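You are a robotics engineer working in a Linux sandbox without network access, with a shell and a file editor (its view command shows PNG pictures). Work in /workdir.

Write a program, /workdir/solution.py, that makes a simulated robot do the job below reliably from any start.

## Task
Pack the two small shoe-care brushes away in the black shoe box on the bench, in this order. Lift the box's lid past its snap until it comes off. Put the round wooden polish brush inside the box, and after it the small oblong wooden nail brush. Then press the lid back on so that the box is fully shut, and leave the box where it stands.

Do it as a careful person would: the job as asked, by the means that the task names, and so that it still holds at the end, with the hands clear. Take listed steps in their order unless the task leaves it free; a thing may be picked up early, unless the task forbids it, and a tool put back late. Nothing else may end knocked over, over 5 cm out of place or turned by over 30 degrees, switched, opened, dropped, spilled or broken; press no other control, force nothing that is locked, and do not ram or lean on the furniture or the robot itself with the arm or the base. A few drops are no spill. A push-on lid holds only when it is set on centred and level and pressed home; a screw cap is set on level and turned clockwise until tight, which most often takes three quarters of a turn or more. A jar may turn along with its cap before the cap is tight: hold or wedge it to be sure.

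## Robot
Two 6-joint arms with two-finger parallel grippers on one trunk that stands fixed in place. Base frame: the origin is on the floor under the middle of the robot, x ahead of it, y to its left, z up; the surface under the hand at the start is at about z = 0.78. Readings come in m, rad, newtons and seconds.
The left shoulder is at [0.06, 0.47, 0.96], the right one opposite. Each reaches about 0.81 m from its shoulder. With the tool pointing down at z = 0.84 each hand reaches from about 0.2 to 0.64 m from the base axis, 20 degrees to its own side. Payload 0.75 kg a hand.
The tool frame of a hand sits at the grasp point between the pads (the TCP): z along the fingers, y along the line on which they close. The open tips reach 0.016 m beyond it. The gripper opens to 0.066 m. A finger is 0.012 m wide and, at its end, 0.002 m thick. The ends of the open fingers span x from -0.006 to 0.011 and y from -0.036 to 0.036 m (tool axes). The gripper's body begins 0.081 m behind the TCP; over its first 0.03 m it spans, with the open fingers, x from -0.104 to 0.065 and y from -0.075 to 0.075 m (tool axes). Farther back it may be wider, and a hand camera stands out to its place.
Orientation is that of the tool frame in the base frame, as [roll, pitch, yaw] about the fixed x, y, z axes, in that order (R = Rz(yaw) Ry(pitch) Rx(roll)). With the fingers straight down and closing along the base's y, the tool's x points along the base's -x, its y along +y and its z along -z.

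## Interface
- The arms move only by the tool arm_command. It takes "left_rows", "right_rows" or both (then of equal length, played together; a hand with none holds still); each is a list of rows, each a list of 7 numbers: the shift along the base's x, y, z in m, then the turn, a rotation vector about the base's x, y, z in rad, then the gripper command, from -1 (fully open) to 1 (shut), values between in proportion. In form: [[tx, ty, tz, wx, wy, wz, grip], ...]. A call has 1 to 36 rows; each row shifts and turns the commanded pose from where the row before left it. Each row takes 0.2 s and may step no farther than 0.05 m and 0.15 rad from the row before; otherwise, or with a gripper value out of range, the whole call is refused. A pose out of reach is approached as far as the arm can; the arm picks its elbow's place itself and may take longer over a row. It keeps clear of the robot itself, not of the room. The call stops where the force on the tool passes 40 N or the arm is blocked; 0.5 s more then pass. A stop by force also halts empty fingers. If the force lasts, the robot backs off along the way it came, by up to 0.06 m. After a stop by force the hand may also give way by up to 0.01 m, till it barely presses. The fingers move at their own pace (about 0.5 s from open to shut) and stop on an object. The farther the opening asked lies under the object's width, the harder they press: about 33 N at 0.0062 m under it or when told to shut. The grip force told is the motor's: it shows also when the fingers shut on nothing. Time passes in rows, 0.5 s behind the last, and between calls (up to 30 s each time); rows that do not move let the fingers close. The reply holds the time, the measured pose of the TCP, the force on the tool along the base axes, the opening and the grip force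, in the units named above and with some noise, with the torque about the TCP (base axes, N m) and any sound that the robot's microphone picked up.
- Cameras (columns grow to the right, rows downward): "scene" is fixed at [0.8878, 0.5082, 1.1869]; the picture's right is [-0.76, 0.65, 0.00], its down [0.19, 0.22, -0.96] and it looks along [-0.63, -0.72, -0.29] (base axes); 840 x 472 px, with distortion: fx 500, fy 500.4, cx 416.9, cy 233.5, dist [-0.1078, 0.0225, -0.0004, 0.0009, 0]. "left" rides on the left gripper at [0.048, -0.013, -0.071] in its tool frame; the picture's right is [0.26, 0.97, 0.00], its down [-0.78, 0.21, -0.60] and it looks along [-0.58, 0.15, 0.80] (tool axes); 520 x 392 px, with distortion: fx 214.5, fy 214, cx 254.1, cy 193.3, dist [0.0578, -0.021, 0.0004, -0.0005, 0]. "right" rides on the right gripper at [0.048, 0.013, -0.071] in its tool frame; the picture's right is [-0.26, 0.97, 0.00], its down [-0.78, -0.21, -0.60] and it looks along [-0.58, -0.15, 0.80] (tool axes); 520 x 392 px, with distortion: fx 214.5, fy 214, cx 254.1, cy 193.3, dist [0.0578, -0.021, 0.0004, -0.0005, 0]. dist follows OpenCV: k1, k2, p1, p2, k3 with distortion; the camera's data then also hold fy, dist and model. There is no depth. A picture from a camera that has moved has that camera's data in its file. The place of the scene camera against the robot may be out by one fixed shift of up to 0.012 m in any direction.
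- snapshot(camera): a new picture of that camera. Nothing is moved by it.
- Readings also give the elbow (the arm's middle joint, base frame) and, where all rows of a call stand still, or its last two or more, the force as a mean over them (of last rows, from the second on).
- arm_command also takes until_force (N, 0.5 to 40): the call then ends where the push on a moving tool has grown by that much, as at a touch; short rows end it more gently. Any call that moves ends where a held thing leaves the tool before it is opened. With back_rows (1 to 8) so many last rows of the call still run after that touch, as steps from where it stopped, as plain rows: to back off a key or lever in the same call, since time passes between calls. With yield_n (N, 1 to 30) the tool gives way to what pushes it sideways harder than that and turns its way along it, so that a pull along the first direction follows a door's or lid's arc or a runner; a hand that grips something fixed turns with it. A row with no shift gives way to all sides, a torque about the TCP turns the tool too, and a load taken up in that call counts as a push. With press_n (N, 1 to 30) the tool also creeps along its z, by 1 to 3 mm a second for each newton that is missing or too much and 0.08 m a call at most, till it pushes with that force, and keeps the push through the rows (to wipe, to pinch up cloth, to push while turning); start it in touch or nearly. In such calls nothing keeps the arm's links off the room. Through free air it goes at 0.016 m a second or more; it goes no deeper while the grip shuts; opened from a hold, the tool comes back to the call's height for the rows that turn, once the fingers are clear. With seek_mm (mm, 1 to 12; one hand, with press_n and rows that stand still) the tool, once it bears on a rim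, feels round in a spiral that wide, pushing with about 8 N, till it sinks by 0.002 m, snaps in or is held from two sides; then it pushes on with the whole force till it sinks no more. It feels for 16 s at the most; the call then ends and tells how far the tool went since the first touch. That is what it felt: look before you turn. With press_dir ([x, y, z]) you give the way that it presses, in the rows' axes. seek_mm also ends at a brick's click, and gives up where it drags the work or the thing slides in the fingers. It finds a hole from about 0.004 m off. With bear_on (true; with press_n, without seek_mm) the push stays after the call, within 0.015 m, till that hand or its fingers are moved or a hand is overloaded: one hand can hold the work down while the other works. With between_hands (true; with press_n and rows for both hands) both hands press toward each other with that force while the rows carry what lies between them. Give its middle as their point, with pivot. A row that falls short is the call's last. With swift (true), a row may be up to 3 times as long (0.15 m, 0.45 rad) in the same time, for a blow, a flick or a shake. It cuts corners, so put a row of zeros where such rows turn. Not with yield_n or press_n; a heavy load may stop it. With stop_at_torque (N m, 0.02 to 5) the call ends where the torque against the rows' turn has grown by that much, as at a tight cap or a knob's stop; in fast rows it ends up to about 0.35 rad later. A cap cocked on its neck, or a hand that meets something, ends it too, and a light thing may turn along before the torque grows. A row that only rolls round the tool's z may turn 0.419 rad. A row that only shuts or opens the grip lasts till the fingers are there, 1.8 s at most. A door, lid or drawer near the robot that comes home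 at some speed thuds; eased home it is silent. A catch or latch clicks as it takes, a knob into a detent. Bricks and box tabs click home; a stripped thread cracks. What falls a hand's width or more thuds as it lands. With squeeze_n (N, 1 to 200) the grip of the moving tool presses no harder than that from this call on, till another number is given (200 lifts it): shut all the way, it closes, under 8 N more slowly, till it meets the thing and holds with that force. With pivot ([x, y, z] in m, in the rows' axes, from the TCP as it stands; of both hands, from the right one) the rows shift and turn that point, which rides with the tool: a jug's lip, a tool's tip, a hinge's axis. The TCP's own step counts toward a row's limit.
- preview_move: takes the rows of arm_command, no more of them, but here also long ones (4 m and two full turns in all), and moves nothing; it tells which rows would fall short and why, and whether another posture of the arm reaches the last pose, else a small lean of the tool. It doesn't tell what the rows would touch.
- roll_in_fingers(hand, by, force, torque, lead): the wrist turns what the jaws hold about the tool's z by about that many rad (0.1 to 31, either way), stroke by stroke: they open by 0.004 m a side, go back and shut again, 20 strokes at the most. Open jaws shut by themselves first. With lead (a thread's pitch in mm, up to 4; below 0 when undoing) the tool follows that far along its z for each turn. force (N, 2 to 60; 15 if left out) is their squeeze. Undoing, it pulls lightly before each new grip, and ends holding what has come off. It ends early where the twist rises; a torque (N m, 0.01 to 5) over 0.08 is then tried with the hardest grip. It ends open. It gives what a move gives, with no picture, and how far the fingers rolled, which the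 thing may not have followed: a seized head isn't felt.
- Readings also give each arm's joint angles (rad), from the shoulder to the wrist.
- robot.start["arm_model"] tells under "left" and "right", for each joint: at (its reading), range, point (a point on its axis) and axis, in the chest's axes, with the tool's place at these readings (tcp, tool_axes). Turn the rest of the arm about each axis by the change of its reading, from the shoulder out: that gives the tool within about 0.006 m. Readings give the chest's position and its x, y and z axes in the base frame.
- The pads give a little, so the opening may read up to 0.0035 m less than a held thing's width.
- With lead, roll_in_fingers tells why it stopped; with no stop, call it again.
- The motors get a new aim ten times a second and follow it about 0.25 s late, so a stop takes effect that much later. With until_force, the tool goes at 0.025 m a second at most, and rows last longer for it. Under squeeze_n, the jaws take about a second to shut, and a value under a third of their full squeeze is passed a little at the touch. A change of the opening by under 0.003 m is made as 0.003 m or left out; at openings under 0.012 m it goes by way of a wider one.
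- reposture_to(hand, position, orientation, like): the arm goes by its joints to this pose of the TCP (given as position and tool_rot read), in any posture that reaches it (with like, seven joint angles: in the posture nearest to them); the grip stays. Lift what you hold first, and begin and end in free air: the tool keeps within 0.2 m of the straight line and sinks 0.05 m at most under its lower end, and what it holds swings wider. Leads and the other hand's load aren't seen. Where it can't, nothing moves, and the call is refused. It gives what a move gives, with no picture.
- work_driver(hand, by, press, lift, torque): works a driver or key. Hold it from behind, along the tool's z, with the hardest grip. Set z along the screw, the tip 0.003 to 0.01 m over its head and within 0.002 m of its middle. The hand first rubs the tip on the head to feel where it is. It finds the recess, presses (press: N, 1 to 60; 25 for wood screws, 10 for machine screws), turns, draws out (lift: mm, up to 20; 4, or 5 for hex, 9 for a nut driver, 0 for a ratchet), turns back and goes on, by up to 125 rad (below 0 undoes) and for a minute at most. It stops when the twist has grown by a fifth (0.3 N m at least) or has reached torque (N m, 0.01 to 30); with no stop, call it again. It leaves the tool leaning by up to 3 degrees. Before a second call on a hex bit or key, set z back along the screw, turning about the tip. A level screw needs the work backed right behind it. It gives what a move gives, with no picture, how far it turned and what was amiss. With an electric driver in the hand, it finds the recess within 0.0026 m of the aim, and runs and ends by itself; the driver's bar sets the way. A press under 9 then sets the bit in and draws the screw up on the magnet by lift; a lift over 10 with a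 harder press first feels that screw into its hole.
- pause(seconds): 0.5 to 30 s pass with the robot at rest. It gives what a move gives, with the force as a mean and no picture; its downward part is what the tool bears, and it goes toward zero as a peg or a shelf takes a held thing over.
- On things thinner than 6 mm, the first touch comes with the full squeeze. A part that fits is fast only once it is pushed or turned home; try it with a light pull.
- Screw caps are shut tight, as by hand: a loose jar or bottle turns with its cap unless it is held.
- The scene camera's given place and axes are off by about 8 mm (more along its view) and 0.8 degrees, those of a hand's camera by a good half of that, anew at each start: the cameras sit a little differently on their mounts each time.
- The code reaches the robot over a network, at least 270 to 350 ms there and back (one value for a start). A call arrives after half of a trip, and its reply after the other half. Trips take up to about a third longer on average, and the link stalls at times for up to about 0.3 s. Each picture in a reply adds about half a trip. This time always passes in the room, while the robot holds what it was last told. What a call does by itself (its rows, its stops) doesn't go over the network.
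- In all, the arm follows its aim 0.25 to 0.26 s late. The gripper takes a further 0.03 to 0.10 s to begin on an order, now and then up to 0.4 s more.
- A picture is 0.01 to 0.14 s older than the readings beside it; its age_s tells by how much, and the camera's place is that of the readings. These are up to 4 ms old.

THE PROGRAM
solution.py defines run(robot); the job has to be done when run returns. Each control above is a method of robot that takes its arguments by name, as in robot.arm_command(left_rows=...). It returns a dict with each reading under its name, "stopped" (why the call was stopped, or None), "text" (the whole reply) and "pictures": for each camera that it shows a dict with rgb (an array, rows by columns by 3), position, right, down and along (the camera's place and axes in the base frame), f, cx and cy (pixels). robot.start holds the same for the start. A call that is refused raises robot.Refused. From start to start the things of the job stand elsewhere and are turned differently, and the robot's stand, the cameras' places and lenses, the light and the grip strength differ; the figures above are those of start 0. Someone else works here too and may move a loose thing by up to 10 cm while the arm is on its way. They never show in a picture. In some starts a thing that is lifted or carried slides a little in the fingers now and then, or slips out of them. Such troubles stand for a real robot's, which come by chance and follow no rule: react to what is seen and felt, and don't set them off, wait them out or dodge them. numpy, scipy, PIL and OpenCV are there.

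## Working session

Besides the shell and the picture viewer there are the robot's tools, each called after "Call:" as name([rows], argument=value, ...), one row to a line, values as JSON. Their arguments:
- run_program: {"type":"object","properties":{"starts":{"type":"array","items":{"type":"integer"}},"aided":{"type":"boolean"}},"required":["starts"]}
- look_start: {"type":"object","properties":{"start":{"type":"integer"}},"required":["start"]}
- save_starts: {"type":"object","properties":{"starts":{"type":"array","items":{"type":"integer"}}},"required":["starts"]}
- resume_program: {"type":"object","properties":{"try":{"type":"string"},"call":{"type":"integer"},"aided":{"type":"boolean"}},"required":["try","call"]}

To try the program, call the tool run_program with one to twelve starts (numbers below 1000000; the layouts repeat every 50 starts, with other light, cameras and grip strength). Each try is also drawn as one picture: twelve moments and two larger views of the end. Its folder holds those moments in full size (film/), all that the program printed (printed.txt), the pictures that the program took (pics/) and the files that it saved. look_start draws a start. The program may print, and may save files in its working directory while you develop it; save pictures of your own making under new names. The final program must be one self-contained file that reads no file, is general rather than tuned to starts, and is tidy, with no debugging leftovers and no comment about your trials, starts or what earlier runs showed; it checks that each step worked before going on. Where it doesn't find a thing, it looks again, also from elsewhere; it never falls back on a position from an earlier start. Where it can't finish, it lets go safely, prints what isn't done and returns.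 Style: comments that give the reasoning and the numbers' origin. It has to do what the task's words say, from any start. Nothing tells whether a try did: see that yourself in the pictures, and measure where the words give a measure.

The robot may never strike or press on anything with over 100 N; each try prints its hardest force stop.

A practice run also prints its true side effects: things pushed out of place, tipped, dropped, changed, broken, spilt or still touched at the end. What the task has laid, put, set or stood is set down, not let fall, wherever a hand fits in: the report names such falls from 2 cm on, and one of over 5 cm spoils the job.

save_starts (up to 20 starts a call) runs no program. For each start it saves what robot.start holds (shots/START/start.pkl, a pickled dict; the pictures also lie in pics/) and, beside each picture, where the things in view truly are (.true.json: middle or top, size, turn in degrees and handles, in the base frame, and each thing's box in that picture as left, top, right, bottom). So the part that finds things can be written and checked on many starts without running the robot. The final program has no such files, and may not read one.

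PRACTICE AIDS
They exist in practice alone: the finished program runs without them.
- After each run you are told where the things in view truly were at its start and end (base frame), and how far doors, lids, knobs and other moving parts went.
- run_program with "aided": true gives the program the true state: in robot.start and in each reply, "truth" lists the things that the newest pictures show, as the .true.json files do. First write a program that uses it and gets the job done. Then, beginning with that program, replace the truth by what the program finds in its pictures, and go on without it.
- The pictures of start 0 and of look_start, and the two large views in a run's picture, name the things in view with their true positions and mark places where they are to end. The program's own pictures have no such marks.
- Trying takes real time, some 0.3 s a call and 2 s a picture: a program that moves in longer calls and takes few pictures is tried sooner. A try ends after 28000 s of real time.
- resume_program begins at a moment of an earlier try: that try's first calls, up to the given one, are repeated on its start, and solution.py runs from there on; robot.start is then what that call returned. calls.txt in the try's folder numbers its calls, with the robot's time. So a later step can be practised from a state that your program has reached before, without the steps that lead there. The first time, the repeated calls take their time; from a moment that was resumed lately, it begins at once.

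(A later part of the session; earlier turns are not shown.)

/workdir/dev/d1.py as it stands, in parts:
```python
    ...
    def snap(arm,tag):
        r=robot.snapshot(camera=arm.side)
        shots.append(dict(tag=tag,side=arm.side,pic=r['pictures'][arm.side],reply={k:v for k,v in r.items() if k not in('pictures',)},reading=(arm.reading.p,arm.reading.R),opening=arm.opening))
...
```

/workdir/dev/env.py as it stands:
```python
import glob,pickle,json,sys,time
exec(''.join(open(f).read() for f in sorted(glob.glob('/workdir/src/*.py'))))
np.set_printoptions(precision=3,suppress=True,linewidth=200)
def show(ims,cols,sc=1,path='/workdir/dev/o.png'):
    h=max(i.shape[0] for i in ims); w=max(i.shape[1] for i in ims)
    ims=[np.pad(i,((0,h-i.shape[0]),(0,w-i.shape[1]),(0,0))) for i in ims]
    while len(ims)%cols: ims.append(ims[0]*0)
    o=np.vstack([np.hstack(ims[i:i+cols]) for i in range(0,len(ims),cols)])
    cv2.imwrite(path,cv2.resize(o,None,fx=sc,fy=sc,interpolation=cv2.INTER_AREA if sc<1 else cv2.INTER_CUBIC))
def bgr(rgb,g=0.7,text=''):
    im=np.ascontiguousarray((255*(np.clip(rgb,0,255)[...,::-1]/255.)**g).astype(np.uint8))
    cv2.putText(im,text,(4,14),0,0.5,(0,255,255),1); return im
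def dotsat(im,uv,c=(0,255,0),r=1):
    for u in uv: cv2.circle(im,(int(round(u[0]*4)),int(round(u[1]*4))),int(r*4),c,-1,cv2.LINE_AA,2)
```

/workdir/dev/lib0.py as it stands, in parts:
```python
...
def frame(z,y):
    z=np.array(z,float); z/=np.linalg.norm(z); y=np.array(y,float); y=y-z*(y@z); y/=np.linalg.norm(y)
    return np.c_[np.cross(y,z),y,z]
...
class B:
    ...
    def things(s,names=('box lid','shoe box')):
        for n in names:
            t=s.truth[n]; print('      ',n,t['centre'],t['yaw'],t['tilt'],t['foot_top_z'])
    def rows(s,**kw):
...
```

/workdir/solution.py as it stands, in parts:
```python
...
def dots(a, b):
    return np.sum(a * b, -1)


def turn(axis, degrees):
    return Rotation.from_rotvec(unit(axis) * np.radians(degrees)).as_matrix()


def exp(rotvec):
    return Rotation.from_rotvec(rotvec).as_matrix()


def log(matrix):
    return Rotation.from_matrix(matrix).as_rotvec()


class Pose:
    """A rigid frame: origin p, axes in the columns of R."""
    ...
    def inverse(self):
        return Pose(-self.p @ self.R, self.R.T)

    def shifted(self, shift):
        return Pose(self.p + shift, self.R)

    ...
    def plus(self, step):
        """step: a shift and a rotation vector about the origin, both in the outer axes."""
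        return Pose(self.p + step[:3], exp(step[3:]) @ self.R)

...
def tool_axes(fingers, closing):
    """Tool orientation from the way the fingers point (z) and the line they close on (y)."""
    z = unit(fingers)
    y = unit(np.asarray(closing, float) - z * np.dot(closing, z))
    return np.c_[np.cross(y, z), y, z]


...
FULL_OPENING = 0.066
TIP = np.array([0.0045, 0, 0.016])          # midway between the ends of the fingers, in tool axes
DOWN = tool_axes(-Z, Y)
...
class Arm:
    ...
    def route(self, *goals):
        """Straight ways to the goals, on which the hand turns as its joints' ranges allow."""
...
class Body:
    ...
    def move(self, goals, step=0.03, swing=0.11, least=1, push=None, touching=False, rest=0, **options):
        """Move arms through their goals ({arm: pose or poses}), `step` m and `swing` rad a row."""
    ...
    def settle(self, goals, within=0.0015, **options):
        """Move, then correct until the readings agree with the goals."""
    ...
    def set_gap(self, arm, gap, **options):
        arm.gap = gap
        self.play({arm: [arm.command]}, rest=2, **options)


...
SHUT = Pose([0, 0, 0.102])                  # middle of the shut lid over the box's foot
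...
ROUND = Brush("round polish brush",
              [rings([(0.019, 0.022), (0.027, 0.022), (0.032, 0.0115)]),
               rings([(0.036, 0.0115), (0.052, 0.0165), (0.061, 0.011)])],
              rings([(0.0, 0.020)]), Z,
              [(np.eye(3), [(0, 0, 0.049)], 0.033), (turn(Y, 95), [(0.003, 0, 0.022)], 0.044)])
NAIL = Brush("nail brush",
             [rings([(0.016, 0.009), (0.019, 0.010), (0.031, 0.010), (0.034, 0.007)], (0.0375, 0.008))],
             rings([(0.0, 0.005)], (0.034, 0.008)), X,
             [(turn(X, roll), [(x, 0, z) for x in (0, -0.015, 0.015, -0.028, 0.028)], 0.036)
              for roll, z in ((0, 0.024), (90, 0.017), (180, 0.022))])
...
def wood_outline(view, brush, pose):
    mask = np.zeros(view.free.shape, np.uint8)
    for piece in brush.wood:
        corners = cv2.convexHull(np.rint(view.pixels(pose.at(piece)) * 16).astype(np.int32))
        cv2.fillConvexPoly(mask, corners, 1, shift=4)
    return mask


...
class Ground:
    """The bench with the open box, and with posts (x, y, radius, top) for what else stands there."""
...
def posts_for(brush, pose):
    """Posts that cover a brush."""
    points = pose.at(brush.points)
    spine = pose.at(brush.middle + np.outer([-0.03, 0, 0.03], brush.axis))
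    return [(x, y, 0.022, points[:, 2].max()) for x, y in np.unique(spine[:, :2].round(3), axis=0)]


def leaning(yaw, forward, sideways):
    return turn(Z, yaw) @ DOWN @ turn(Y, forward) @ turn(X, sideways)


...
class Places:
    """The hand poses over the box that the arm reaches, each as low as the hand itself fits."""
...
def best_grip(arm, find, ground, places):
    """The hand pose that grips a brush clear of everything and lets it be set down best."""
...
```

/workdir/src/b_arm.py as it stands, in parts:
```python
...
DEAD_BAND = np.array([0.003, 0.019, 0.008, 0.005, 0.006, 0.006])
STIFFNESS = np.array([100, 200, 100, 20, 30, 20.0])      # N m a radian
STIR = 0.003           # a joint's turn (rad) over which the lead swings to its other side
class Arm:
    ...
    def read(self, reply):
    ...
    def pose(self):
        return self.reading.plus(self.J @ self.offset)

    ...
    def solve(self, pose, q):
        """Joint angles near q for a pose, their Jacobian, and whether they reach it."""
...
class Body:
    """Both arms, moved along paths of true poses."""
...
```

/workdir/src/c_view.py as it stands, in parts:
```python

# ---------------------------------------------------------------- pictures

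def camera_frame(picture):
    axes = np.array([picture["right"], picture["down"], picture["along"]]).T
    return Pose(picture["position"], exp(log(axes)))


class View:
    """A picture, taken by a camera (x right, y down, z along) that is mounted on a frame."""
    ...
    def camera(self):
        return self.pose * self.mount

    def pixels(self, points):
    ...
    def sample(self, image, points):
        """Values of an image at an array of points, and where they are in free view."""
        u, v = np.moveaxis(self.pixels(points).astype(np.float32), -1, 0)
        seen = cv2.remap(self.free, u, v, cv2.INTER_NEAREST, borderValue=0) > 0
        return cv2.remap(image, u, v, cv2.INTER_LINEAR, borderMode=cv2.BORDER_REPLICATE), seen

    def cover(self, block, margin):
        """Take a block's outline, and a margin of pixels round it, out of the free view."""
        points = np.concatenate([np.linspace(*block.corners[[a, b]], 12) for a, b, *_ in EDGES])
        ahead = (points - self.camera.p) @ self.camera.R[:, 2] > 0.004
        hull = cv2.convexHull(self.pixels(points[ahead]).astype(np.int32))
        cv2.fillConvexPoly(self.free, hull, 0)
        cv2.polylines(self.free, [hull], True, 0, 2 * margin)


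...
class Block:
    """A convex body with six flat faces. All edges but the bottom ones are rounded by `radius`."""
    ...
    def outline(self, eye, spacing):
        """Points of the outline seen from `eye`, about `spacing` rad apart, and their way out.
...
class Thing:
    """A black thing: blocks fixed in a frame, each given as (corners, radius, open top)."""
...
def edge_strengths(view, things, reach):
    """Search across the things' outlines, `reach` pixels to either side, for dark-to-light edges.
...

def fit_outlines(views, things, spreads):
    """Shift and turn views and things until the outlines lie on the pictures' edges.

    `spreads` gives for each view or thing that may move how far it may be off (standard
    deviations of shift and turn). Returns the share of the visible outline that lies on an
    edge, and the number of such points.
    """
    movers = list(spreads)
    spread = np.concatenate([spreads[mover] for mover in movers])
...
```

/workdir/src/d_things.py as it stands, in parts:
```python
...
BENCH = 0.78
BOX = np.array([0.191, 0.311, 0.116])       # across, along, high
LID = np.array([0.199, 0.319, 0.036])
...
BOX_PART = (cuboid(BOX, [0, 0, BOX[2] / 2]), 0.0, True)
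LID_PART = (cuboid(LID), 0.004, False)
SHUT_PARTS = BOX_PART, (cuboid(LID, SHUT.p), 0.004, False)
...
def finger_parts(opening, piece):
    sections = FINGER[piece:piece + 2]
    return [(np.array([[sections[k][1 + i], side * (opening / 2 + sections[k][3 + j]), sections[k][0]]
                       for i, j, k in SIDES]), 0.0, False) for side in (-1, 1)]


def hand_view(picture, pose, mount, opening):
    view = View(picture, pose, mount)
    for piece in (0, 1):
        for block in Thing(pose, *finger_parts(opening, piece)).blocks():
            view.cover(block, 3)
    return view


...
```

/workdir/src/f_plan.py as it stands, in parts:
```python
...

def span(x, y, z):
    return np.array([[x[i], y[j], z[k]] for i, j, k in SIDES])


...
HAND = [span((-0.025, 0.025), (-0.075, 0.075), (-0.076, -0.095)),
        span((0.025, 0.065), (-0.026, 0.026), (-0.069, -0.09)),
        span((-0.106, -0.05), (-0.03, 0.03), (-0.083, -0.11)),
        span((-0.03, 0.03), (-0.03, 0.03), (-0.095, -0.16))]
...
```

Call:
run_program(starts=[12])

```text
start 12: the program ran to its end; ended at 95 s after 47 calls; force stops 2, the hardest at 40 N; side effects: none; picture: runs/016_start12/film.png
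truly, at the start (base frame, m): shoe box middle [0.46, -0.05, 0.838], turned -90.0 degrees; round polish brush middle [0.626, 0.158, 0.811], turned -107.0 degrees; nail brush middle [0.305, 0.202, 0.797], turned -180.0 degrees; box lid middle [0.46, -0.05, 0.882], turned -90.0 degrees
truly, at the end (base frame, m): shoe box middle [0.46, -0.05, 0.838], turned -90.0 degrees; round polish brush middle [0.626, 0.158, 0.811], turned -107.0 degrees; nail brush middle [0.305, 0.202, 0.797], turned -180.0 degrees; crumb of dried mud middle [0.515, -0.72, 0.786], turned -50.0 degrees; crumb of dried mud middle [0.528, -0.769, 0.785], turned -10.0 degrees; box lid middle [0.46, -0.05, 0.882], turned -90.0 degrees; slatted shoe stand middle [0.88, -0.64, 0.813], turned -90.0 degrees
stopped in row 4 (right hand): the force on the tool passed its limit at 40 N (the readings are from after the stop); the commanded pose is now the measured one
stopped in row 4 (right hand): the force on the tool passed its limit at 40 N (the readings are from after the stop); the commanded pose is now the measured one
```

```bash
cd /workdir && python3 - <<'E'
import pickle,numpy as np
np.set_printoptions(precision=3,suppress=True,linewidth=200)
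rec=pickle.load(open('runs/016_start12/rec.pkl','rb'))
D=np.array([np.linalg.solve(r[3],r[2])-r[5] for r in rec]); T=np.array([r[3].T@r[4] for r in rec]); k=np.array([r[0] for r in rec])
for kk in range(3):
  m=k==kk
  if m.sum()<5: continue
  print(kk,m.sum(),[ '%.0f(%.2f)'%(-np.polyfit(D[m,j],T[m,j],1)[0],np.corrcoef(D[m,j],T[m,j])[0,1]) for j in range(6)])
  d=np.array([r[1] for r in rec])[m]; F=np.array([r[4][:3] for r in rec])[m]
  print(np.linalg.lstsq(np.c_[d*1000,np.ones(len(d))],F,rcond=None)[0].T)
for r,d,t in list(zip(rec,D,T))[::4]: print(r[0],r[1],np.round(r[4],1),r[6],d,np.round(t,1))
E
```

```text
0 10 ['143(-0.99)', '36(-0.13)', '420(-0.96)', '105(-0.93)', '175(-0.60)', '-2(0.42)']
[[-2.659 -0.193  1.287  7.184]
 [-0.084 -0.898  0.292  3.248]
 [ 0.74  -0.061 -2.302 -4.624]]
1 14 ['130(-0.86)', '-105(0.34)', '470(-0.96)', '87(-0.81)', '124(-0.31)', '-1(0.07)']
[[-3.3   -0.775  0.452 -0.384]
 [-0.718 -0.927 -0.008 -0.179]
 [ 0.413 -0.168 -1.384 -2.66 ]]
0 [ 0.    0.   -0.01] [-1.   0.8 18.1 -0.   0.7  0.1] [ 0.424 -0.45   0.796] [-0.     0.033  0.003  0.003 -0.013 -0.002] [ 0.4 -5.8 -2.6  0.1  0.9 -0.1]
0 [ 0.008  0.006 -0.008] [-23.7  -4.7  21.3  -0.   -0.3  -0. ] [ 0.424 -0.449  0.796] [ 0.011  0.039 -0.018  0.009 -0.012  0.005] [-1.2 -4.1  5.6 -0.5  4.6  0. ]
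0 [-0.007  0.003 -0.013] [ 9.6 -2.3 21.7 -0.   0.7  0. ] [ 0.424 -0.45   0.795] [ 0.009  0.032  0.016  0.003 -0.008  0.006] [-1.  -8.8 -7.7 -0.4 -1.3 -0. ]
1 [ 0.004  0.    -0.01 ] [-20.5  -3.8  14.1   0.1  -0.2   0.2] [ 0.502 -0.438  0.792] [-0.003  0.031 -0.007  0.001 -0.007  0.006] [-0.8 -2.8  4.6  0.5  4.2 -0.1]
1 [ 0.007 -0.005 -0.012] [-24.8  -0.4  18.3   0.1  -0.1   0.2] [ 0.503 -0.438  0.792] [-0.015  0.038 -0.011 -0.004 -0.012  0.002] [ 0.8 -4.1  4.9  1.1  4.9 -0.1]
1 [ 0.005 -0.005 -0.008] [-19.3  -0.3  11.1   0.1  -0.2   0.2] [ 0.502 -0.437  0.792] [-0.013  0.028 -0.006 -0.006 -0.006 -0.002] [ 0.6 -1.9  4.4  1.1  3.6 -0. ]
2 [ 0.    0.   -0.01] [-6.1 -0.6 18.4  0.   0.7  0.1] [ 0.497 -0.5    0.798] [-0.004  0.034  0.004  0.021 -0.012 -0.024] [-0.3 -6.4 -1.8 -0.1  0.2 -0.1]
```

```bash
cd /workdir
python3 - <<'E'
s=open('src/b_arm.py').read()
s=s.replace("STIFFNESS = np.array([100, 200, 100, 20, 30, 20.0])      # N m a radian","STIFFNESS = np.array([135, 350, 450, 100, 180, 60])     # N m a radian, from pressing on the bench")
open('src/b_arm.py','w').write(s)

s=open('src/c_view.py').read()
old=s[s.index("def fit_outlines"):]
new='''def best_shift(rates, strengths, state, reach, random):
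    """The change of state that puts most of the outline on edges.

    Far from the answer the nearest edge is often the wrong one, so many states are tried at
    once, narrowing in on the best. Only changes that move the outline visibly are tried.
    """
    _, sizes, ways = np.linalg.svd(rates / np.sqrt(len(rates)), full_matrices=False)
    ways = ways[:max(1, np.sum(sizes > 0.5))]
    mean = np.zeros(len(ways))
    root = np.diag(np.minimum(1.3, 0.45 * reach / sizes[:len(ways)]))
    for width in reach * np.array([0.16, 0.12, 0.09, 0.07, 0.05]):
        soft = cv2.dilate(strengths.clip(0, 0.3).astype(np.float32), np.ones((1, int(width) | 1)))
        soft = np.pad(gaussian_filter1d(soft, width / 2, axis=1), ((0, 0), (1, 1)))
        tries = mean + random.standard_normal((2000, len(ways))) @ root
        at = np.rint(tries @ ways @ rates.T).astype(int).clip(-reach - 1, reach + 1) + reach + 1
        total = tries @ ways + state
        best = tries[np.argsort(0.1 * dots(total, total) - soft[np.arange(len(rates)), at].sum(1))[:80]]
        mean = best.mean(0)
        root = 1.2 * np.linalg.cholesky(np.atleast_2d(np.cov(best.T)) + 1e-6 * np.eye(len(ways))).T
    return mean @ ways


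Fit = namedtuple("Fit", "state covariance hits shares")


def fit_outlines(views, things, movers):
    """Shift and turn views and things until the outlines lie on the pictures' edges.

    `movers` gives for each view or thing that may move a matrix that makes its shift and turn
    out of a common state, whose parts are expected to be 0 +- 1. The result holds for each
    thing the number of outline points on an edge, and their share of those in free view.
    """
    starts = {mover: mover.pose for mover in movers}
    size = len(next(iter(movers.values())).T)
    state, information = np.zeros(size), np.eye(size)
    random = np.random.default_rng(0)
    for reach in (50, 20, 6, 3, 3):
        owners, rates, strengths, seen = [], [], [], []
        for view in views:
            own, points, outs, strength, free = edge_strengths(view, things, reach)
            rate = np.zeros((len(own), size))
            for mover, matrix in movers.items():
                sign = np.array([(mover is owner) - (mover is view) for owner in own])
                rate += np.c_[outs, np.cross(points - mover.pose.p, outs)] @ matrix * sign[:, None]
            owners += own
            rates.append(rate)
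            strengths.append(strength)
            seen.append(free)
        rates, strengths, seen = map(np.concatenate, (rates, strengths, seen))
        useful = strengths.max(1) > 0.05
        if useful.sum() < 3:
            return Fit(state, np.eye(size), dict.fromkeys(things, 0), dict.fromkeys(things, 0.0))
        if reach > 10:
            step = best_shift(rates[useful], strengths[useful], state, reach, random)
        else:
            at = strengths.argmax(1).clip(1, 2 * reach - 1)
            before, peak, after = (strengths[np.arange(len(at)), at + k] for k in (-1, 0, 1))
            offset = at - reach + (before - after) / np.minimum(2 * (before + after - 2 * peak), -1e-3)
            found = (peak > 0.1) & (peak >= before) & (peak >= after)
            step = np.zeros(size)
            for _ in range(5):
                # Neighbouring points share their errors, so each counts as 2 pixels uncertain.
                weight = found / (1 + ((offset - rates @ step) * 3 / reach) ** 2) / 2 ** 2
                information = (rates.T * weight) @ rates + np.eye(size)
                step = np.linalg.solve(information, (rates.T * weight) @ offset - state)
        state = state + step
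        for mover, matrix in movers.items():
            mover.pose = starts[mover].plus(matrix @ state)
    on_edge = found & (np.abs(offset - rates @ step) < 1.5)
    own = {thing: np.array([owner is thing for owner in owners]) for thing in things}
    hits = {thing: int(np.sum(on_edge & own[thing])) for thing in things}
    shares = {thing: hits[thing] / max(np.sum((seen | on_edge) & own[thing]), 1) for thing in things}
    return Fit(state, np.linalg.inv(information), hits, shares)
'''
s=s.replace(old,new)
open('src/c_view.py','w').write(s)

s=open('src/d_things.py').read()
s=s[:s.index("def hand_view")]
f=open('src/f_plan.py').read()
a=f.index("def span("); b=f.index("PAD = ")
s+=f[a:b].rstrip()+"\n"
f=f[:a]+f[b:]
open('src/d_things.py','w').write(s); open('src/f_plan.py','w').write(f)
E
cat > src/g_eyes.py <<'E'


# ---------------------------------------------------------------- keeping track by the hand cameras

Shot = namedtuple("Shot", "arm picture reading J opening other")
Sight = namedtuple("Sight", "views box lid offsets covariance hits shares")


class Eyes:
    """Where the box and the hands truly are: a Kalman filter fed with the box's outline.

    Its state is the error of each joint's reading (left, right) and the box's x, y and yaw.
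    """

    def __init__(self, body):
        self.body = body
        start = body.robot.start
        self.given = {arm: arm.reading.inverse() * camera_frame(start["pictures"][arm.side]) for arm in body.arms}
        self.mounts = dict(self.given)
        self.slots = dict(zip(body.arms, (slice(0, 6), slice(6, 12))))
        self.last_q = {arm: arm.q for arm in body.arms}
        self.box = None
        # Joint errors of 1.5 degrees make up the hands' stated error of 2 to 6 degrees.
        self.covariance = np.diag(np.r_[np.full(12, np.radians(1.5)), 0.03, 0.03, 0.2] ** 2)

    def shoot(self, arm, picture=None):
        picture = picture or self.body.robot.snapshot(camera=arm.side)["pictures"][arm.side]
        # Play and sag make the joints' errors wander as the posture changes.
        wander = min(0.002 + 0.02 * np.abs(arm.q - self.last_q[arm]).max(), 0.012)
        self.covariance[self.slots[arm], self.slots[arm]] += wander ** 2 * np.eye(6)
        self.last_q[arm] = arm.q
        other = next(other for other in self.body.arms if other is not arm)
        return Shot(arm, picture, camera_frame(picture) * self.given[arm].inverse(), arm.J, arm.opening,
                    (other.pose, other.opening))

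    def box_was_touched(self, shift=0.008, yaw=0.04):
        self.covariance[12:, 12:] += np.diag([shift, shift, yaw]) ** 2

    def view(self, shot):
        view = View(shot.picture, shot.reading.plus(shot.J @ shot.arm.offset), self.mounts[shot.arm])
        other_pose, other_opening = shot.other
        for piece in (0, 1):
            for corners, *_ in finger_parts(shot.opening, piece):
                view.cover(Block(view.pose.at(corners)), 3)
            for corners, *_ in finger_parts(other_opening, piece):
                view.cover(Block(other_pose.at(corners)), 6)
        for corners in HAND:
            view.cover(Block(other_pose.at(corners)), 6)
        return view

    def fit_mount(self, shot):
        """Find the camera's true place on the hand from where it sees the finger tips."""
        given = self.given[shot.arm]
        view = View(shot.picture, Pose(given.p), Pose(R=given.R))
        fingers = Thing(Pose(), *finger_parts(shot.opening, 0))
        fit = fit_outlines([view], [fingers], {view: np.diag([0.004] * 3 + [0.007] * 3)})
        # A third of the model's outline lies across the fingers, where there is no edge.
        if fit.shares[fingers] > 0.5:
            self.mounts[shot.arm] = view.camera
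        return fit.shares[fingers] > 0.5

    def sight(self, shots, lid=None, spread=None, holder=None):
        """Fit the box and the lid to the shots, without believing the result yet.

        The lid is shut unless its pose is given, with how far that may be off (shift, turn).
        A held lid is given in the holder's tool frame, and returned so.
        """
        root = np.pad(np.linalg.cholesky(self.covariance), ((0, 0), (0, 6)))
        views = [self.view(shot) for shot in shots]
        movers = {view: shot.J @ root[self.slots[shot.arm]] for view, shot in zip(views, shots)}
        box = Thing(self.box, *(SHUT_PARTS if lid is None else [BOX_PART]))
        movers[box] = np.eye(6)[:, [0, 1, 5]] @ root[12:]
        things = [box]
        if lid is not None:
            things.append(Thing(holder.pose, (lid.at(LID_PART[0]), *LID_PART[1:])) if holder else Thing(lid, LID_PART))
            movers[things[1]] = np.c_[np.zeros((6, 15)), np.diag(np.resize(np.repeat(spread, 6 // len(spread)), 6))]
            if holder:
                movers[things[1]] += holder.J @ root[self.slots[holder]]
        fit = fit_outlines(views, things, movers)
        offsets = {arm: arm.offset + (root @ fit.state)[slot] for arm, slot in self.slots.items()}
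        if holder:
            lid = holder.reading.plus(holder.J @ offsets[holder]).inverse() * things[1].pose * lid
        elif lid is not None:
            lid = things[1].pose
        return Sight(views, box.pose, lid, offsets, root @ fit.covariance @ root.T,
                     [fit.hits[thing] for thing in things], [fit.shares[thing] for thing in things])

    def believe(self, sight):
        self.box, self.covariance = sight.box, sight.covariance
        for arm, offset in sight.offsets.items():
            arm.offset = offset

    def look(self, shots, **lid):
        """Take over a sight in which the box's outline fits, and return it; else return None."""
        sight = self.sight(shots, **lid)
        if sight.hits[0] < 10 or sight.shares[0] < 0.55:
            return None
        self.believe(sight)
        return sight

    def find_box(self, shots):
        """Search the whole bench for the shut box: a colourless lid with brown all round it."""
        x, y, yaw = np.mgrid[0.3:0.75:0.015, -0.45:0.45:0.015, -90:90:10].reshape(3, -1)
        inside = np.mgrid[-0.8:0.81:0.8, -0.84:0.85:0.42].reshape(2, -1).T * LID[:2] / 2
        sides = np.array([(1, 0)] * 5 + [(-1, 0)] * 5 + [(0, 1)] * 3 + [(0, -1)] * 3)
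        along = np.r_[np.tile(np.linspace(-0.8, 0.8, 5), 2), np.tile([-0.7, 0, 0.7], 2)]
        outside = sides * (LID[:2] / 2 + 0.025) + np.abs(sides[:, ::-1]) * along[:, None] * LID[:2] / 2
        turned = lambda flat: (flat @ [1, 1j]) * np.exp(1j * np.radians(yaw))[:, None]
        placed = lambda flat, z: np.stack(np.broadcast_arrays(
            turned(flat).real + x[:, None], turned(flat).imag + y[:, None], z), -1)
        score = np.zeros(len(x))
        for view in map(self.view, shots):
            # Before a side that faces the camera the bench shows at its foot, else behind its top.
            to_eye = view.camera.p[:2] @ [1, 1j] - (x + 1j * y)[:, None] - turned(outside)
            z = np.where((to_eye * turned(sides).conj()).real > 0, BENCH, BENCH + BOX[2])
            for points, sign in ((placed(inside, BENCH + BOX[2]), -1), (placed(outside, z), 1)):
                for k in range(0, len(x), 20000):
                    brown, seen = view.sample(view.brown, points[k:k + 20000])
                    # A point that disagrees tells more than one that agrees.
                    score[k:k + 20000] += np.sum(seen * (np.minimum(sign * (brown - 0.5), 0.4) * 2.5 - 0.4), 1)
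        self.covariance[12:], self.covariance[:, 12:] = 0, 0
        self.box_was_touched(0.02, 0.12)
        sights = []
        for _ in range(4):
            k = score.argmax()
            self.box = Pose([x[k], y[k], BENCH], turn(Z, yaw[k]))
            sights.append(self.sight(shots))
            score[(np.hypot(x - x[k], y - y[k]) < 0.04) & (np.abs(yaw - yaw[k]) < 25)] = -np.inf
        best = max(sights, key=lambda sight: sight.hits[0] * sight.shares[0])
        return best if best.hits[0] >= 35 and best.shares[0] > 0.7 else None
E
python3 - <<'E'
s=open('/workdir/src/c_view.py').read()
s=s.replace('''        hull = cv2.convexHull(self.pixels(points[ahead]).astype(np.int32))
        cv2.fillConvexPoly(self.free, hull, 0)
        cv2.polylines(self.free, [hull], True, 0, 2 * margin)''','''        if ahead.any():
            hull = cv2.convexHull(self.pixels(points[ahead]).astype(np.int32))
            cv2.fillConvexPoly(self.free, hull, 0)
            cv2.polylines(self.free, [hull], True, 0, 2 * margin)''')
open('/workdir/src/c_view.py','w').write(s)
E
cat > dev/v9.py <<'E'
exec(open('/workdir/dev/env.py').read())
class Rb: pass
for i in sorted(int(p.split('/')[-1]) for p in glob.glob('shots/*')):
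    r=Rb(); r.start=pickle.load(open(f'shots/{i}/start.pkl','rb'))
    T={t['name']:t for c in ['scene','left','right'] for t in json.load(open(f'shots/{i}/pics/000_{c}.true.json'))['things']}
    b=Body(r); e=Eyes(b); shots=[e.shoot(a,r.start['pictures'][a.side]) for a in b.arms]
    t=time.time(); s=e.find_box(shots)
    print(i,'%.1fs'%(time.time()-t),*(('NONE',) if s is None else (np.round((s.box.p-T['shoe box']['centre'])[:2]*1000),np.round(np.degrees(log(s.box.R)[2]),1),s.hits,np.round(s.shares,2))),[e.fit_mount(x) for x in shots])
E
python3 dev/v9.py
```

```text
0 0.5s [ -2. -12.] -2.1 [92] [0.98] [np.True_, np.True_]
1 0.4s [13. -1.] 1.4 [124] [0.99] [np.True_, np.True_]
2 0.4s [1. 5.] -1.3 [124] [0.99] [np.False_, np.False_]
3 0.4s [11. -1.] -2.0 [111] [0.97] [np.True_, np.True_]
4 0.4s [ -0. -16.] 1.0 [119] [0.97] [np.False_, np.True_]
5 0.4s [12.  4.] 0.9 [93] [0.98] [np.True_, np.True_]
6 0.5s [-0. -6.] -2.2 [99] [0.98] [np.False_, np.True_]
7 0.4s [  5. -15.] -0.9 [107] [0.99] [np.False_, np.True_]
8 0.4s [-6.  8.] -1.4 [124] [1.] [np.False_, np.False_]
9 0.4s [-10.   2.] -1.9 [106] [0.82] [np.True_, np.True_]
10 0.4s [-1. 31.] 0.9 [128] [0.98] [np.False_, np.True_]
11 0.4s [15.  6.] -0.8 [114] [0.99] [np.False_, np.False_]
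12 0.4s [-4.  2.] 0.0 [126] [0.96] [np.False_, np.False_]
13 0.4s [-2.  0.] 1.0 [104] [0.98] [np.False_, np.True_]
14 0.4s [-3.  1.] -0.2 [98] [1.] [np.False_, np.False_]
15 0.4s [10. -2.] 0.4 [107] [0.96] [np.True_, np.False_]
16 0.4s [19.  0.] -0.6 [106] [0.94] [np.False_, np.True_]
17 0.4s [ 1. 13.] -0.0 [94] [0.97] [np.False_, np.True_]
18 0.4s [ 7. 12.] 1.6 [122] [0.91] [np.True_, np.True_]
19 0.4s [-8. 10.] 1.2 [116] [0.94] [np.False_, np.True_]
```

```bash
cd /workdir && cat > src/h_job.py <<'E'


# ---------------------------------------------------------------- the job

class Failed(Exception):
    """A step did not work and cannot be made good."""


def at_tip(point, R):
    """The hand pose that puts the middle of the finger ends at a point."""
    return Pose(np.asarray(point) - R @ TIP, R)


def slanting(degrees, closing):
    """Tool axes for fingers that point along +y, so many degrees downward."""
    return tool_axes(turn(X, -degrees) @ Y, closing)


HIGH = 1.0              # at this height a hand and what it holds pass over the box
# The right hand's pinch on the lid's right end, in the lid's frame. Slanted by 8 degrees the
# upper finger gets past the rounded edge while the lower one ends at the box's wall.
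PINCH = Pose([0, -BOX[1] / 2 - 0.0125, 0.003], slanting(8, Z))


class Job:
    def __init__(self, robot):
        self.body = Body(robot)
        self.left, self.right = self.body.arms
        self.eyes = Eyes(self.body)
        self.held = None        # the lid in the right hand's frame, while it is held
        self.posts = {}         # brushes' places, for the hand to keep clear of

    @property
    def box(self):
        return self.eyes.box

    def shoot(self, *arms):
        return [self.eyes.shoot(arm) for arm in arms or self.body.arms]

    def travel(self, goals):
        """Take hands to their goals by way of a safe height."""
        routes = {}
        for arm, goal in goals.items():
            ends = [pose.shifted(Z * max(HIGH - pose.p[2], 0)) for pose in (arm.pose, goal)]
            routes[arm] = arm.route(*ends, goal)
        self.body.move(routes, step=0.04, swing=0.14)

    # ------------------------------------------------------------ the box

    def find_box(self):
        pictures = self.body.robot.start["pictures"]
        shots = [self.eyes.shoot(arm, pictures[arm.side]) for arm in self.body.arms]
        if not self.eyes.find_box(shots):
            raise Failed("the shoe box was not found")
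        # Beside the box the fingers stand out against the bare bench.
        self.travel({self.left: self.box * Pose([-0.08, 0.29, 0.26], DOWN),
                     self.right: self.box * Pose([-0.08, -0.29, 0.26], DOWN)})
        beside = self.shoot()
        for shot in beside:
            print("mount", self.eyes.fit_mount(shot))
        self.eyes.believe(self.eyes.find_box(shots + beside))

    def pry(self, effort):
        """Work the lid's right end up past the snap.

        The box is lighter than the snap is strong, so it must be held down, and its walls can
        only be held by friction. The hands squeeze it from its ends just under the lid's skirt.
        The right hand then rolls about its far finger, which stays put on the wall, so that its
        near finger rises under the skirt.
        """
        left, right = self.body.arms
        brace_R = tool_axes([0, -1, -1], X)
        pry_R = turn(Z, 3) @ slanting(25, -X)      # turned a little, so that the far finger bears

        def poses(gap, lift=0.0):
            return {left: self.box * at_tip([0, BOX[1] / 2 + gap, 0.066 + gap], brace_R),
                    right: self.box * at_tip([0, -BOX[1] / 2 - gap, 0.066 + lift + gap / 3], pry_R)}

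        self.travel(poses(0.06))
        self.eyes.look(self.shoot())
        left.gap, right.gap = 0.0, 0.03
        self.body.move(poses(0.015), step=0.015)
        self.eyes.look(self.shoot())
        self.body.settle(poses(0.003), step=0.006)
        squeeze = {left: self.box.R @ [0, -18, 0], right: self.box.R @ [0, 18, 0]}
        self.body.move(poses(-0.002), least=8, push=squeeze, rest=2)
        print("squeezed")
        start = poses(-0.002, 0.008)[right]
        self.body.move({right: start}, least=3, push=squeeze, rest=1)
        far_tip = start.at([0.002, -0.016, TIP[2]])
        rolled = [start.turned(turn(self.box.R[:, 1], angle), far_tip) for angle in range(0, 55, 6)]
        for k in (3, 6, 9):
            self.body.move({right: rolled[k - 2:k + 1]}, least=2, push=squeeze, rest=1)
            print("rolled", 6 * k)
        for right.gap in (0.037, 0.044, 0.05):
            self.body.set_gap(right, right.gap)
            print("spread")
        right.gap = 0.03
        self.body.move({right: [rolled[6].shifted(-0.012 * Z)]}, least=5, push=squeeze)
        away = 0.012 * self.box.R[:, 1]
        self.body.move({left: left.pose.shifted(away), right: right.pose.shifted(-away)}, least=5, touching=True)
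        self.body.move(poses(0.06), step=0.02)
        self.eyes.box_was_touched()
        left.gap = right.gap = FULL_OPENING

    def overview(self):
        """The left hand's pose for a look at the whole box."""
        return self.box * Pose([-0.1, 0.08, 0.3], leaning(-20, 0, 0))

    def take_lid(self):
        right = self.right
        lid = lambda: self.box * SHUT.shifted(0.001 * Z)
        self.body.move({right: right.route(lid() * PINCH.shifted([0, -0.06, 0.01])),
                        self.left: self.left.route(self.left.pose.shifted(0.1 * Z), self.overview())})
        self.eyes.look(self.shoot())
        self.body.settle({right: lid() * PINCH.shifted([0, -0.02, 0])}, step=0.015)
        self.eyes.look(self.shoot(right))
        self.body.settle({right: lid() * PINCH.shifted([0, -0.005, 0])}, step=0.006)
        self.body.move({right: lid() * PINCH.shifted([0, 0.004, 0])}, step=0.003, touching=True, rest=1)
        self.eyes.box_was_touched(0.003, 0.01)
        self.eyes.look(self.shoot())
        print("pinch")
        self.body.set_gap(right, 0.0)
        print("shut")
        self.held = right.pose.inverse() * lid()
        lifted = right.pose.turned(turn(self.box.R[:, 0], 3), right.pose.p).shifted(0.07 * Z)
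        self.body.move({right: lifted}, step=0.008, touching=True)
        self.see_lid()

    def see_lid(self):
        self.eyes.box_was_touched(0.003, 0.01)
        sight = self.eyes.look(self.shoot(), lid=self.held, spread=(0.003, 0.04), holder=self.right)
        if sight:
            self.held = sight.lid

    def hold_lid(self, shift, pitch=0.0, roll=0.0):
        """The right hand's pose that puts the lid so far off its seat, turned about its right end."""
        end = self.box.at([0, -LID[1] / 2, SHUT.p[2] - LID[2] / 2])
        lid = (self.box * SHUT).turned(self.box.R @ turn(X, pitch) @ turn(Y, -roll) @ self.box.R.T, end)
        return lid.shifted(self.box.R @ shift) * self.held.inverse()

    def replace_lid(self):
        right = self.right
        self.body.move({right: self.hold_lid([0, -0.02, 0.06], 3), self.left: self.overview()}, step=0.02)
        self.see_lid()
        self.body.settle({right: self.hold_lid([-0.005, -0.012, 0.048], 6, 5)}, step=0.01, swing=0.03)
        self.see_lid()
        slow = dict(step=0.004, swing=0.012, touching=True)
        for name, pose in (("corner", self.hold_lid([-0.005, -0.012, 0.026], 6, 5)),
                           ("side", self.hold_lid([0.002, -0.012, 0.026], 6, 5)),
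                           ("end", self.hold_lid([0.001, -0.012, 0.012], 6, 0)),
                           ("home", self.hold_lid([0, 0.002, 0.012], 6, 0)),
                           ("down", self.hold_lid([0, 0.001, 0.004], 0, 0))):
            self.body.move({right: pose}, **slow)
            print(name)
        self.body.set_gap(right, 0.05)
        self.held = None
        self.body.move({right: right.pose.shifted(self.box.R @ [0, -0.06, 0])}, step=0.01, touching=True)
        right.gap = FULL_OPENING
        self.eyes.box_was_touched()
        self.eyes.look(self.shoot(), lid=self.box * SHUT, spread=(0.008, 0.05))

    def press_lid(self):
        right = self.right
        right.gap = 0.0
        pose = lambda height: self.box * at_tip([0, -0.02, 0.12 + height], DOWN)
        self.travel({self.left: self.box * Pose([-0.1, 0.25, 0.28], DOWN), right: pose(0.03)})
        self.body.settle({right: pose(0.004)}, step=0.008)
        for force in (5, 12, 20, 28):
            self.body.move({right: pose(0)}, least=3, push={right: -force * Z}, rest=3)
            print("press", force)
        self.body.move({right: pose(0.1)}, step=0.015, touching=True)

    # ------------------------------------------------------------ the brushes

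    def see_brushes(self):
        shots = self.shoot(self.left)
        self.eyes.look(shots, lid=self.held, spread=(0.002, 0.02), holder=self.right)
        return find_brushes(self.eyes.view(shots[0]), lambda p: 0.2 < p[0] < 0.8 and -0.3 < p[1] < 0.5)

    def survey(self, brush):
        for x, y in ((0.33, 0.19), (0.45, 0.19), (0.36, 0.09), (0.36, 0.3), (0.5, 0.3), (0.5, 0.1), (0.24, 0.2)):
            self.travel({self.left: Pose([x, y, 1.04], DOWN)})
            finds = [find for find in self.see_brushes() if find.visible > 0.75]
            for find in sorted(finds, key=lambda find: find.contrast):
                if find.brush is NAIL and brush is ROUND:
                    self.posts[NAIL] = posts_for(NAIL, find.pose)
            finds = [find for find in finds if find.brush is brush]
            if finds:
                return max(finds, key=lambda find: find.contrast)
        raise Failed(f"the {brush.name} was not found")

    def ground(self, brush):
        return Ground(self.box, [post for other, posts in self.posts.items() if other is not brush for post in posts])

    def pack(self, brush):
        left = self.left
        find = self.survey(brush)
        places = Places(left, self.ground(brush), find.rest.width + 0.012)
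        grip = best_grip(left, find, self.ground(brush), places)
        self.travel({left: grip.shifted(0.08 * Z)})
        for height in (0.035, 0.0):
            finds = [f for f in self.see_brushes() if f.brush is brush and np.linalg.norm(f.pose.p - find.pose.p) < 0.03]
            find = max(finds, key=lambda find: find.contrast)
            grip = best_grip(left, find, self.ground(brush), places) if height else grip
            if height:
                self.body.settle({left: left.route(grip.shifted(height * Z))}, step=0.015)
                relative = find.pose.inverse() * grip
                before = find.pose
            else:
                shift = find.pose.at(brush.middle) - before.at(brush.middle)
                grip = grip.shifted(shift)
                left.gap = min(find.rest.width + 0.024, FULL_OPENING)
                self.body.settle({left: [grip.shifted(0.025 * Z), grip]}, step=0.008, within=0.002)
        self.see_brushes()
        print("around")
        self.body.set_gap(left, 0.0)
        print("gripped")
        held = left.pose.inverse() * find.pose
        place = places.best(brush, held)[1]
        self.body.move({left: left.pose.shifted(0.04 * Z)}, step=0.012)
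        self.travel({left: place.shifted(Z * (HIGH - place.p[2]))})
        self.see_brushes()
        place = Places(left, self.ground(brush), find.rest.width + 0.012).best(brush, held)[1]
        self.body.settle({left: left.route(place.shifted(Z * (HIGH - 0.015 - place.p[2])))}, within=0.003)
        self.body.move({left: place.shifted(0.015 * Z)}, step=0.012)
        self.body.move({left: place}, step=0.005, touching=True)
        print("down")
        self.body.set_gap(left, find.rest.width + 0.012)
        print("released")
        self.posts[brush] = posts_for(brush, left.pose * held)
        self.body.move({left: place.shifted(Z * (HIGH - place.p[2]))}, step=0.015, touching=True)
        left.gap = FULL_OPENING
        self.see_brushes()

    def work(self):
        self.find_box()
        self.pry(0)
        self.take_lid()
        self.body.move({self.right: [self.hold_lid([0, 0, 0.065]), self.hold_lid([0, -0.3, 0.065])]}, step=0.015)
        for brush in (ROUND, NAIL):
            self.pack(brush)
        self.replace_lid()
        self.press_lid()


def run(robot):
    Job(robot).work()
E
cat > dev/wrap.py <<'E'


# ======== practice-only logging (not part of the final program)
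import pickle, traceback, builtins, os
_run, _fit, _find, _sight, _Job = run, fit_outlines, find_brushes, Eyes.sight, Job
_log = open('log.txt', 'w'); _S = dict(n=0, truth={}, job=None, rec=[], img=0)
np.set_printoptions(precision=3, suppress=True, linewidth=220)
def _w(*a): builtins.print(*a, file=_log, flush=True)
def _tr(names=('box lid', 'shoe box')):
    T = _S['truth']; o = ''
    for n in names:
        if n in T:
            t = T[n]; o += ' %s[%.0f %.0f %.0f y%.0f t%.0f %.0f-%.0f]' % (n.split()[-1 if 'box' in n else 0], *(1000 * np.array(t['centre'])), t['yaw'], t['tilt'], *(1000 * np.array(t['foot_top_z'])))
    return o
def _arms():
    return ' '.join('%s%s F%s o%.1f/%.0f' % (a.side[0].upper(), np.round(a.pose.p * 1000).astype(int), np.round(a.force).astype(int), a.opening * 1000, a.grip_force) for a in _S['job'].body.arms)
def print(*a):
    _w('#%d' % _S['n'], *a, '|', _arms() if _S['job'] else '', _tr(('box lid', 'shoe box', 'round polish brush', 'nail brush')))
    if a and str(a[0]).startswith(('Not done', 'Done')): builtins.print(*a)
class _Robot:
    def __init__(s, r): s._r = r; s.start = r.start; s.Refused = r.Refused; s._note(r.start)
    def _note(s, r):
        for t in r.get('truth') or []: _S['truth'][t['name']] = t
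        x = [l for l in r['text'].split('\n') if l and not l.startswith(('left_', 'right_', 'chest', 'time', 'It is shown'))]
        if x and _S['n'] and 'time' in r: _w('#%d' % _S['n'], '>>', [l[:200] for l in x])
    def __getattr__(s, name):
        def call(**k):
            r = getattr(s._r, name)(**k); _S['n'] += 1; s._note(r); return r
        return call
def _save(im, tag):
    _S['img'] += 1; name = '%03d_%d_%s' % (_S['n'], _S['img'], tag)
    cv2.putText(im, name, (4, 14), 0, 0.5, (0, 255, 255), 1); cv2.imwrite('v' + name + '.jpg', im, [1, 88])
def _bgr(v): return np.ascontiguousarray((255 * (v.rgb[..., ::-1] / 255.) ** .65).astype(np.uint8))
def fit_outlines(views, things, movers):
    f = _fit(views, things, movers); _S['last'] = (views, things); return f
def _s(self, shots, *a, **k):
    _S['rec'].append(dict(n=_S['n'], shots=[s._replace(arm=s.arm.side)._asdict() for s in shots], a=a, k={x: (y.side if isinstance(y, Arm) else y) for x, y in k.items()}, box=self.box, cov=self.covariance.copy(),
                          offsets={m.side: m.offset for m in self.body.arms}, mounts={m.side: p for m, p in self.mounts.items()}, truth=dict(_S['truth']), arms={m.side: (m.reading, m.J) for m in self.body.arms}))
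    s = _sight(self, shots, *a, **k); views, things = _S['last']
    o = 'box %s y%.1f' % (np.round(s.box.p[:2] * 1000), np.degrees(log(s.box.R)[2]))
    if s.lid is not None:
        h = k.get('holder'); lid = h.reading.plus(h.J @ s.offsets[h]) * s.lid if h else s.lid; rel = (s.box * SHUT).inverse() * lid
        o += ' lid/seat %s %s' % (np.round(rel.p * 1000), np.round(np.degrees(log(rel.R)), 1))
    for sh in shots:
        d = sh.J @ (s.offsets[sh.arm] - sh.arm.offset); o += ' d%s %s %.1f' % (sh.arm.side[0], np.round(d[:3] * 1000), np.degrees(np.linalg.norm(d[3:])))
    _w('#%d' % _S['n'], '   sight', s.hits, np.round(s.shares, 2), o, _tr())
    for v, sh in zip(views, shots):
        im = _bgr(v); own, P, _, S, free = edge_strengths(v, things, 3)
        for u, st, fr, ow in zip(v.pixels(P), S, free, own):
            if fr: cv2.circle(im, (int(u[0] * 4), int(u[1] * 4)), 5, ((0, 255, 0) if ow is things[0] else (255, 255, 0)) if st[2:5].max() > .1 and abs(st.argmax() - 3) < 2 else (0, 0, 255), -1, cv2.LINE_AA, 2)
        _save(im, sh.arm.side)
    return s
Eyes.sight = _s
def find_brushes(view, *a, **k):
    F = _find(view, *a, **k); im = _bgr(view); o = ''
    for f in F:
        cv2.drawContours(im, cv2.findContours(wood_outline(view, f.brush, f.pose), 0, 1)[0], -1, (0, 255, 0), 1)
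        o += ' %s%d %s c%.2f v%.2f' % (f.brush.name[:4], [r is f.rest for r in f.brush.rests].index(True), np.round(f.pose.at(f.brush.middle)[:2] * 1000), f.contrast, f.visible)
    _w('#%d' % _S['n'], '   brushes', o, '|', _tr(('round polish brush', 'nail brush'))); _save(im, 'brush'); return F
class Job(_Job):
    def __init__(self, robot):
        super().__init__(robot); _S['job'] = self
def _plain(x):
    if isinstance(x, Pose): return ('Pose', x.p, x.R)
    if isinstance(x, dict): return {k: _plain(v) for k, v in x.items()}
    if isinstance(x, (list, tuple)): return [_plain(v) for v in x]
    return x
def run(robot):
    try: _run(_Robot(robot))
    except Exception:
        _w(traceback.format_exc()); builtins.print('CRASH', traceback.format_exc()[-300:])
    print('end')
    if KEEP: pickle.dump(_plain(_S['rec']), open('rec.pkl', 'wb'))
KEEP = True
E
cat > dev/mk.sh <<'E'
#!/bin/sh
cd /workdir && cat src/*.py dev/wrap.py "$@" > solution.py && python3 -m py_compile solution.py && wc -l solution.py
E
chmod +x dev/mk.sh; dev/mk.sh; df -h /workdir | tail -1
```

```text
1247 solution.py
/dev/vda        252G  1.7G   80G   3% /
```

Call:
run_program(starts=[12], aided=true)

```text
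start 12: the program ran to its end; ended at 68 s after 41 calls; force stops 0; side effects: shoe box/cap is still touched; picture: runs/017_start12/film.png
truly, at the start (base frame, m): shoe box middle [0.46, -0.05, 0.838], turned -90.0 degrees; round polish brush middle [0.626, 0.158, 0.811], turned -107.0 degrees; nail brush middle [0.305, 0.202, 0.797], turned -180.0 degrees; box lid middle [0.46, -0.05, 0.882], turned -90.0 degrees
truly, at the end (base frame, m): shoe box middle [0.466, -0.047, 0.838], turned -87.0 degrees; round polish brush middle [0.626, 0.158, 0.811], turned -107.0 degrees; nail brush middle [0.305, 0.202, 0.797], turned -180.0 degrees; box lid middle [0.472, -0.356, 0.945], turned -87.0 degrees; black school shoe middle [0.61, 0.438, 0.822], turned -89.0 degrees; slatted shoe stand middle [0.88, -0.64, 0.813], turned -90.0 degrees
CRASH w] for yaw in range(0, 360, 20)), key=score)
  File "solution.py", line 662, in score
    return cv2.mean(gain * wood_outline(view, brush, rest, pose(at)))[0]
                           ~~~~~~~~~~~~^^^^^^^^^^^^^^^^^^^^^^^^^^^^^
TypeError: wood_outline() takes 3 positional arguments but 4 were given
```

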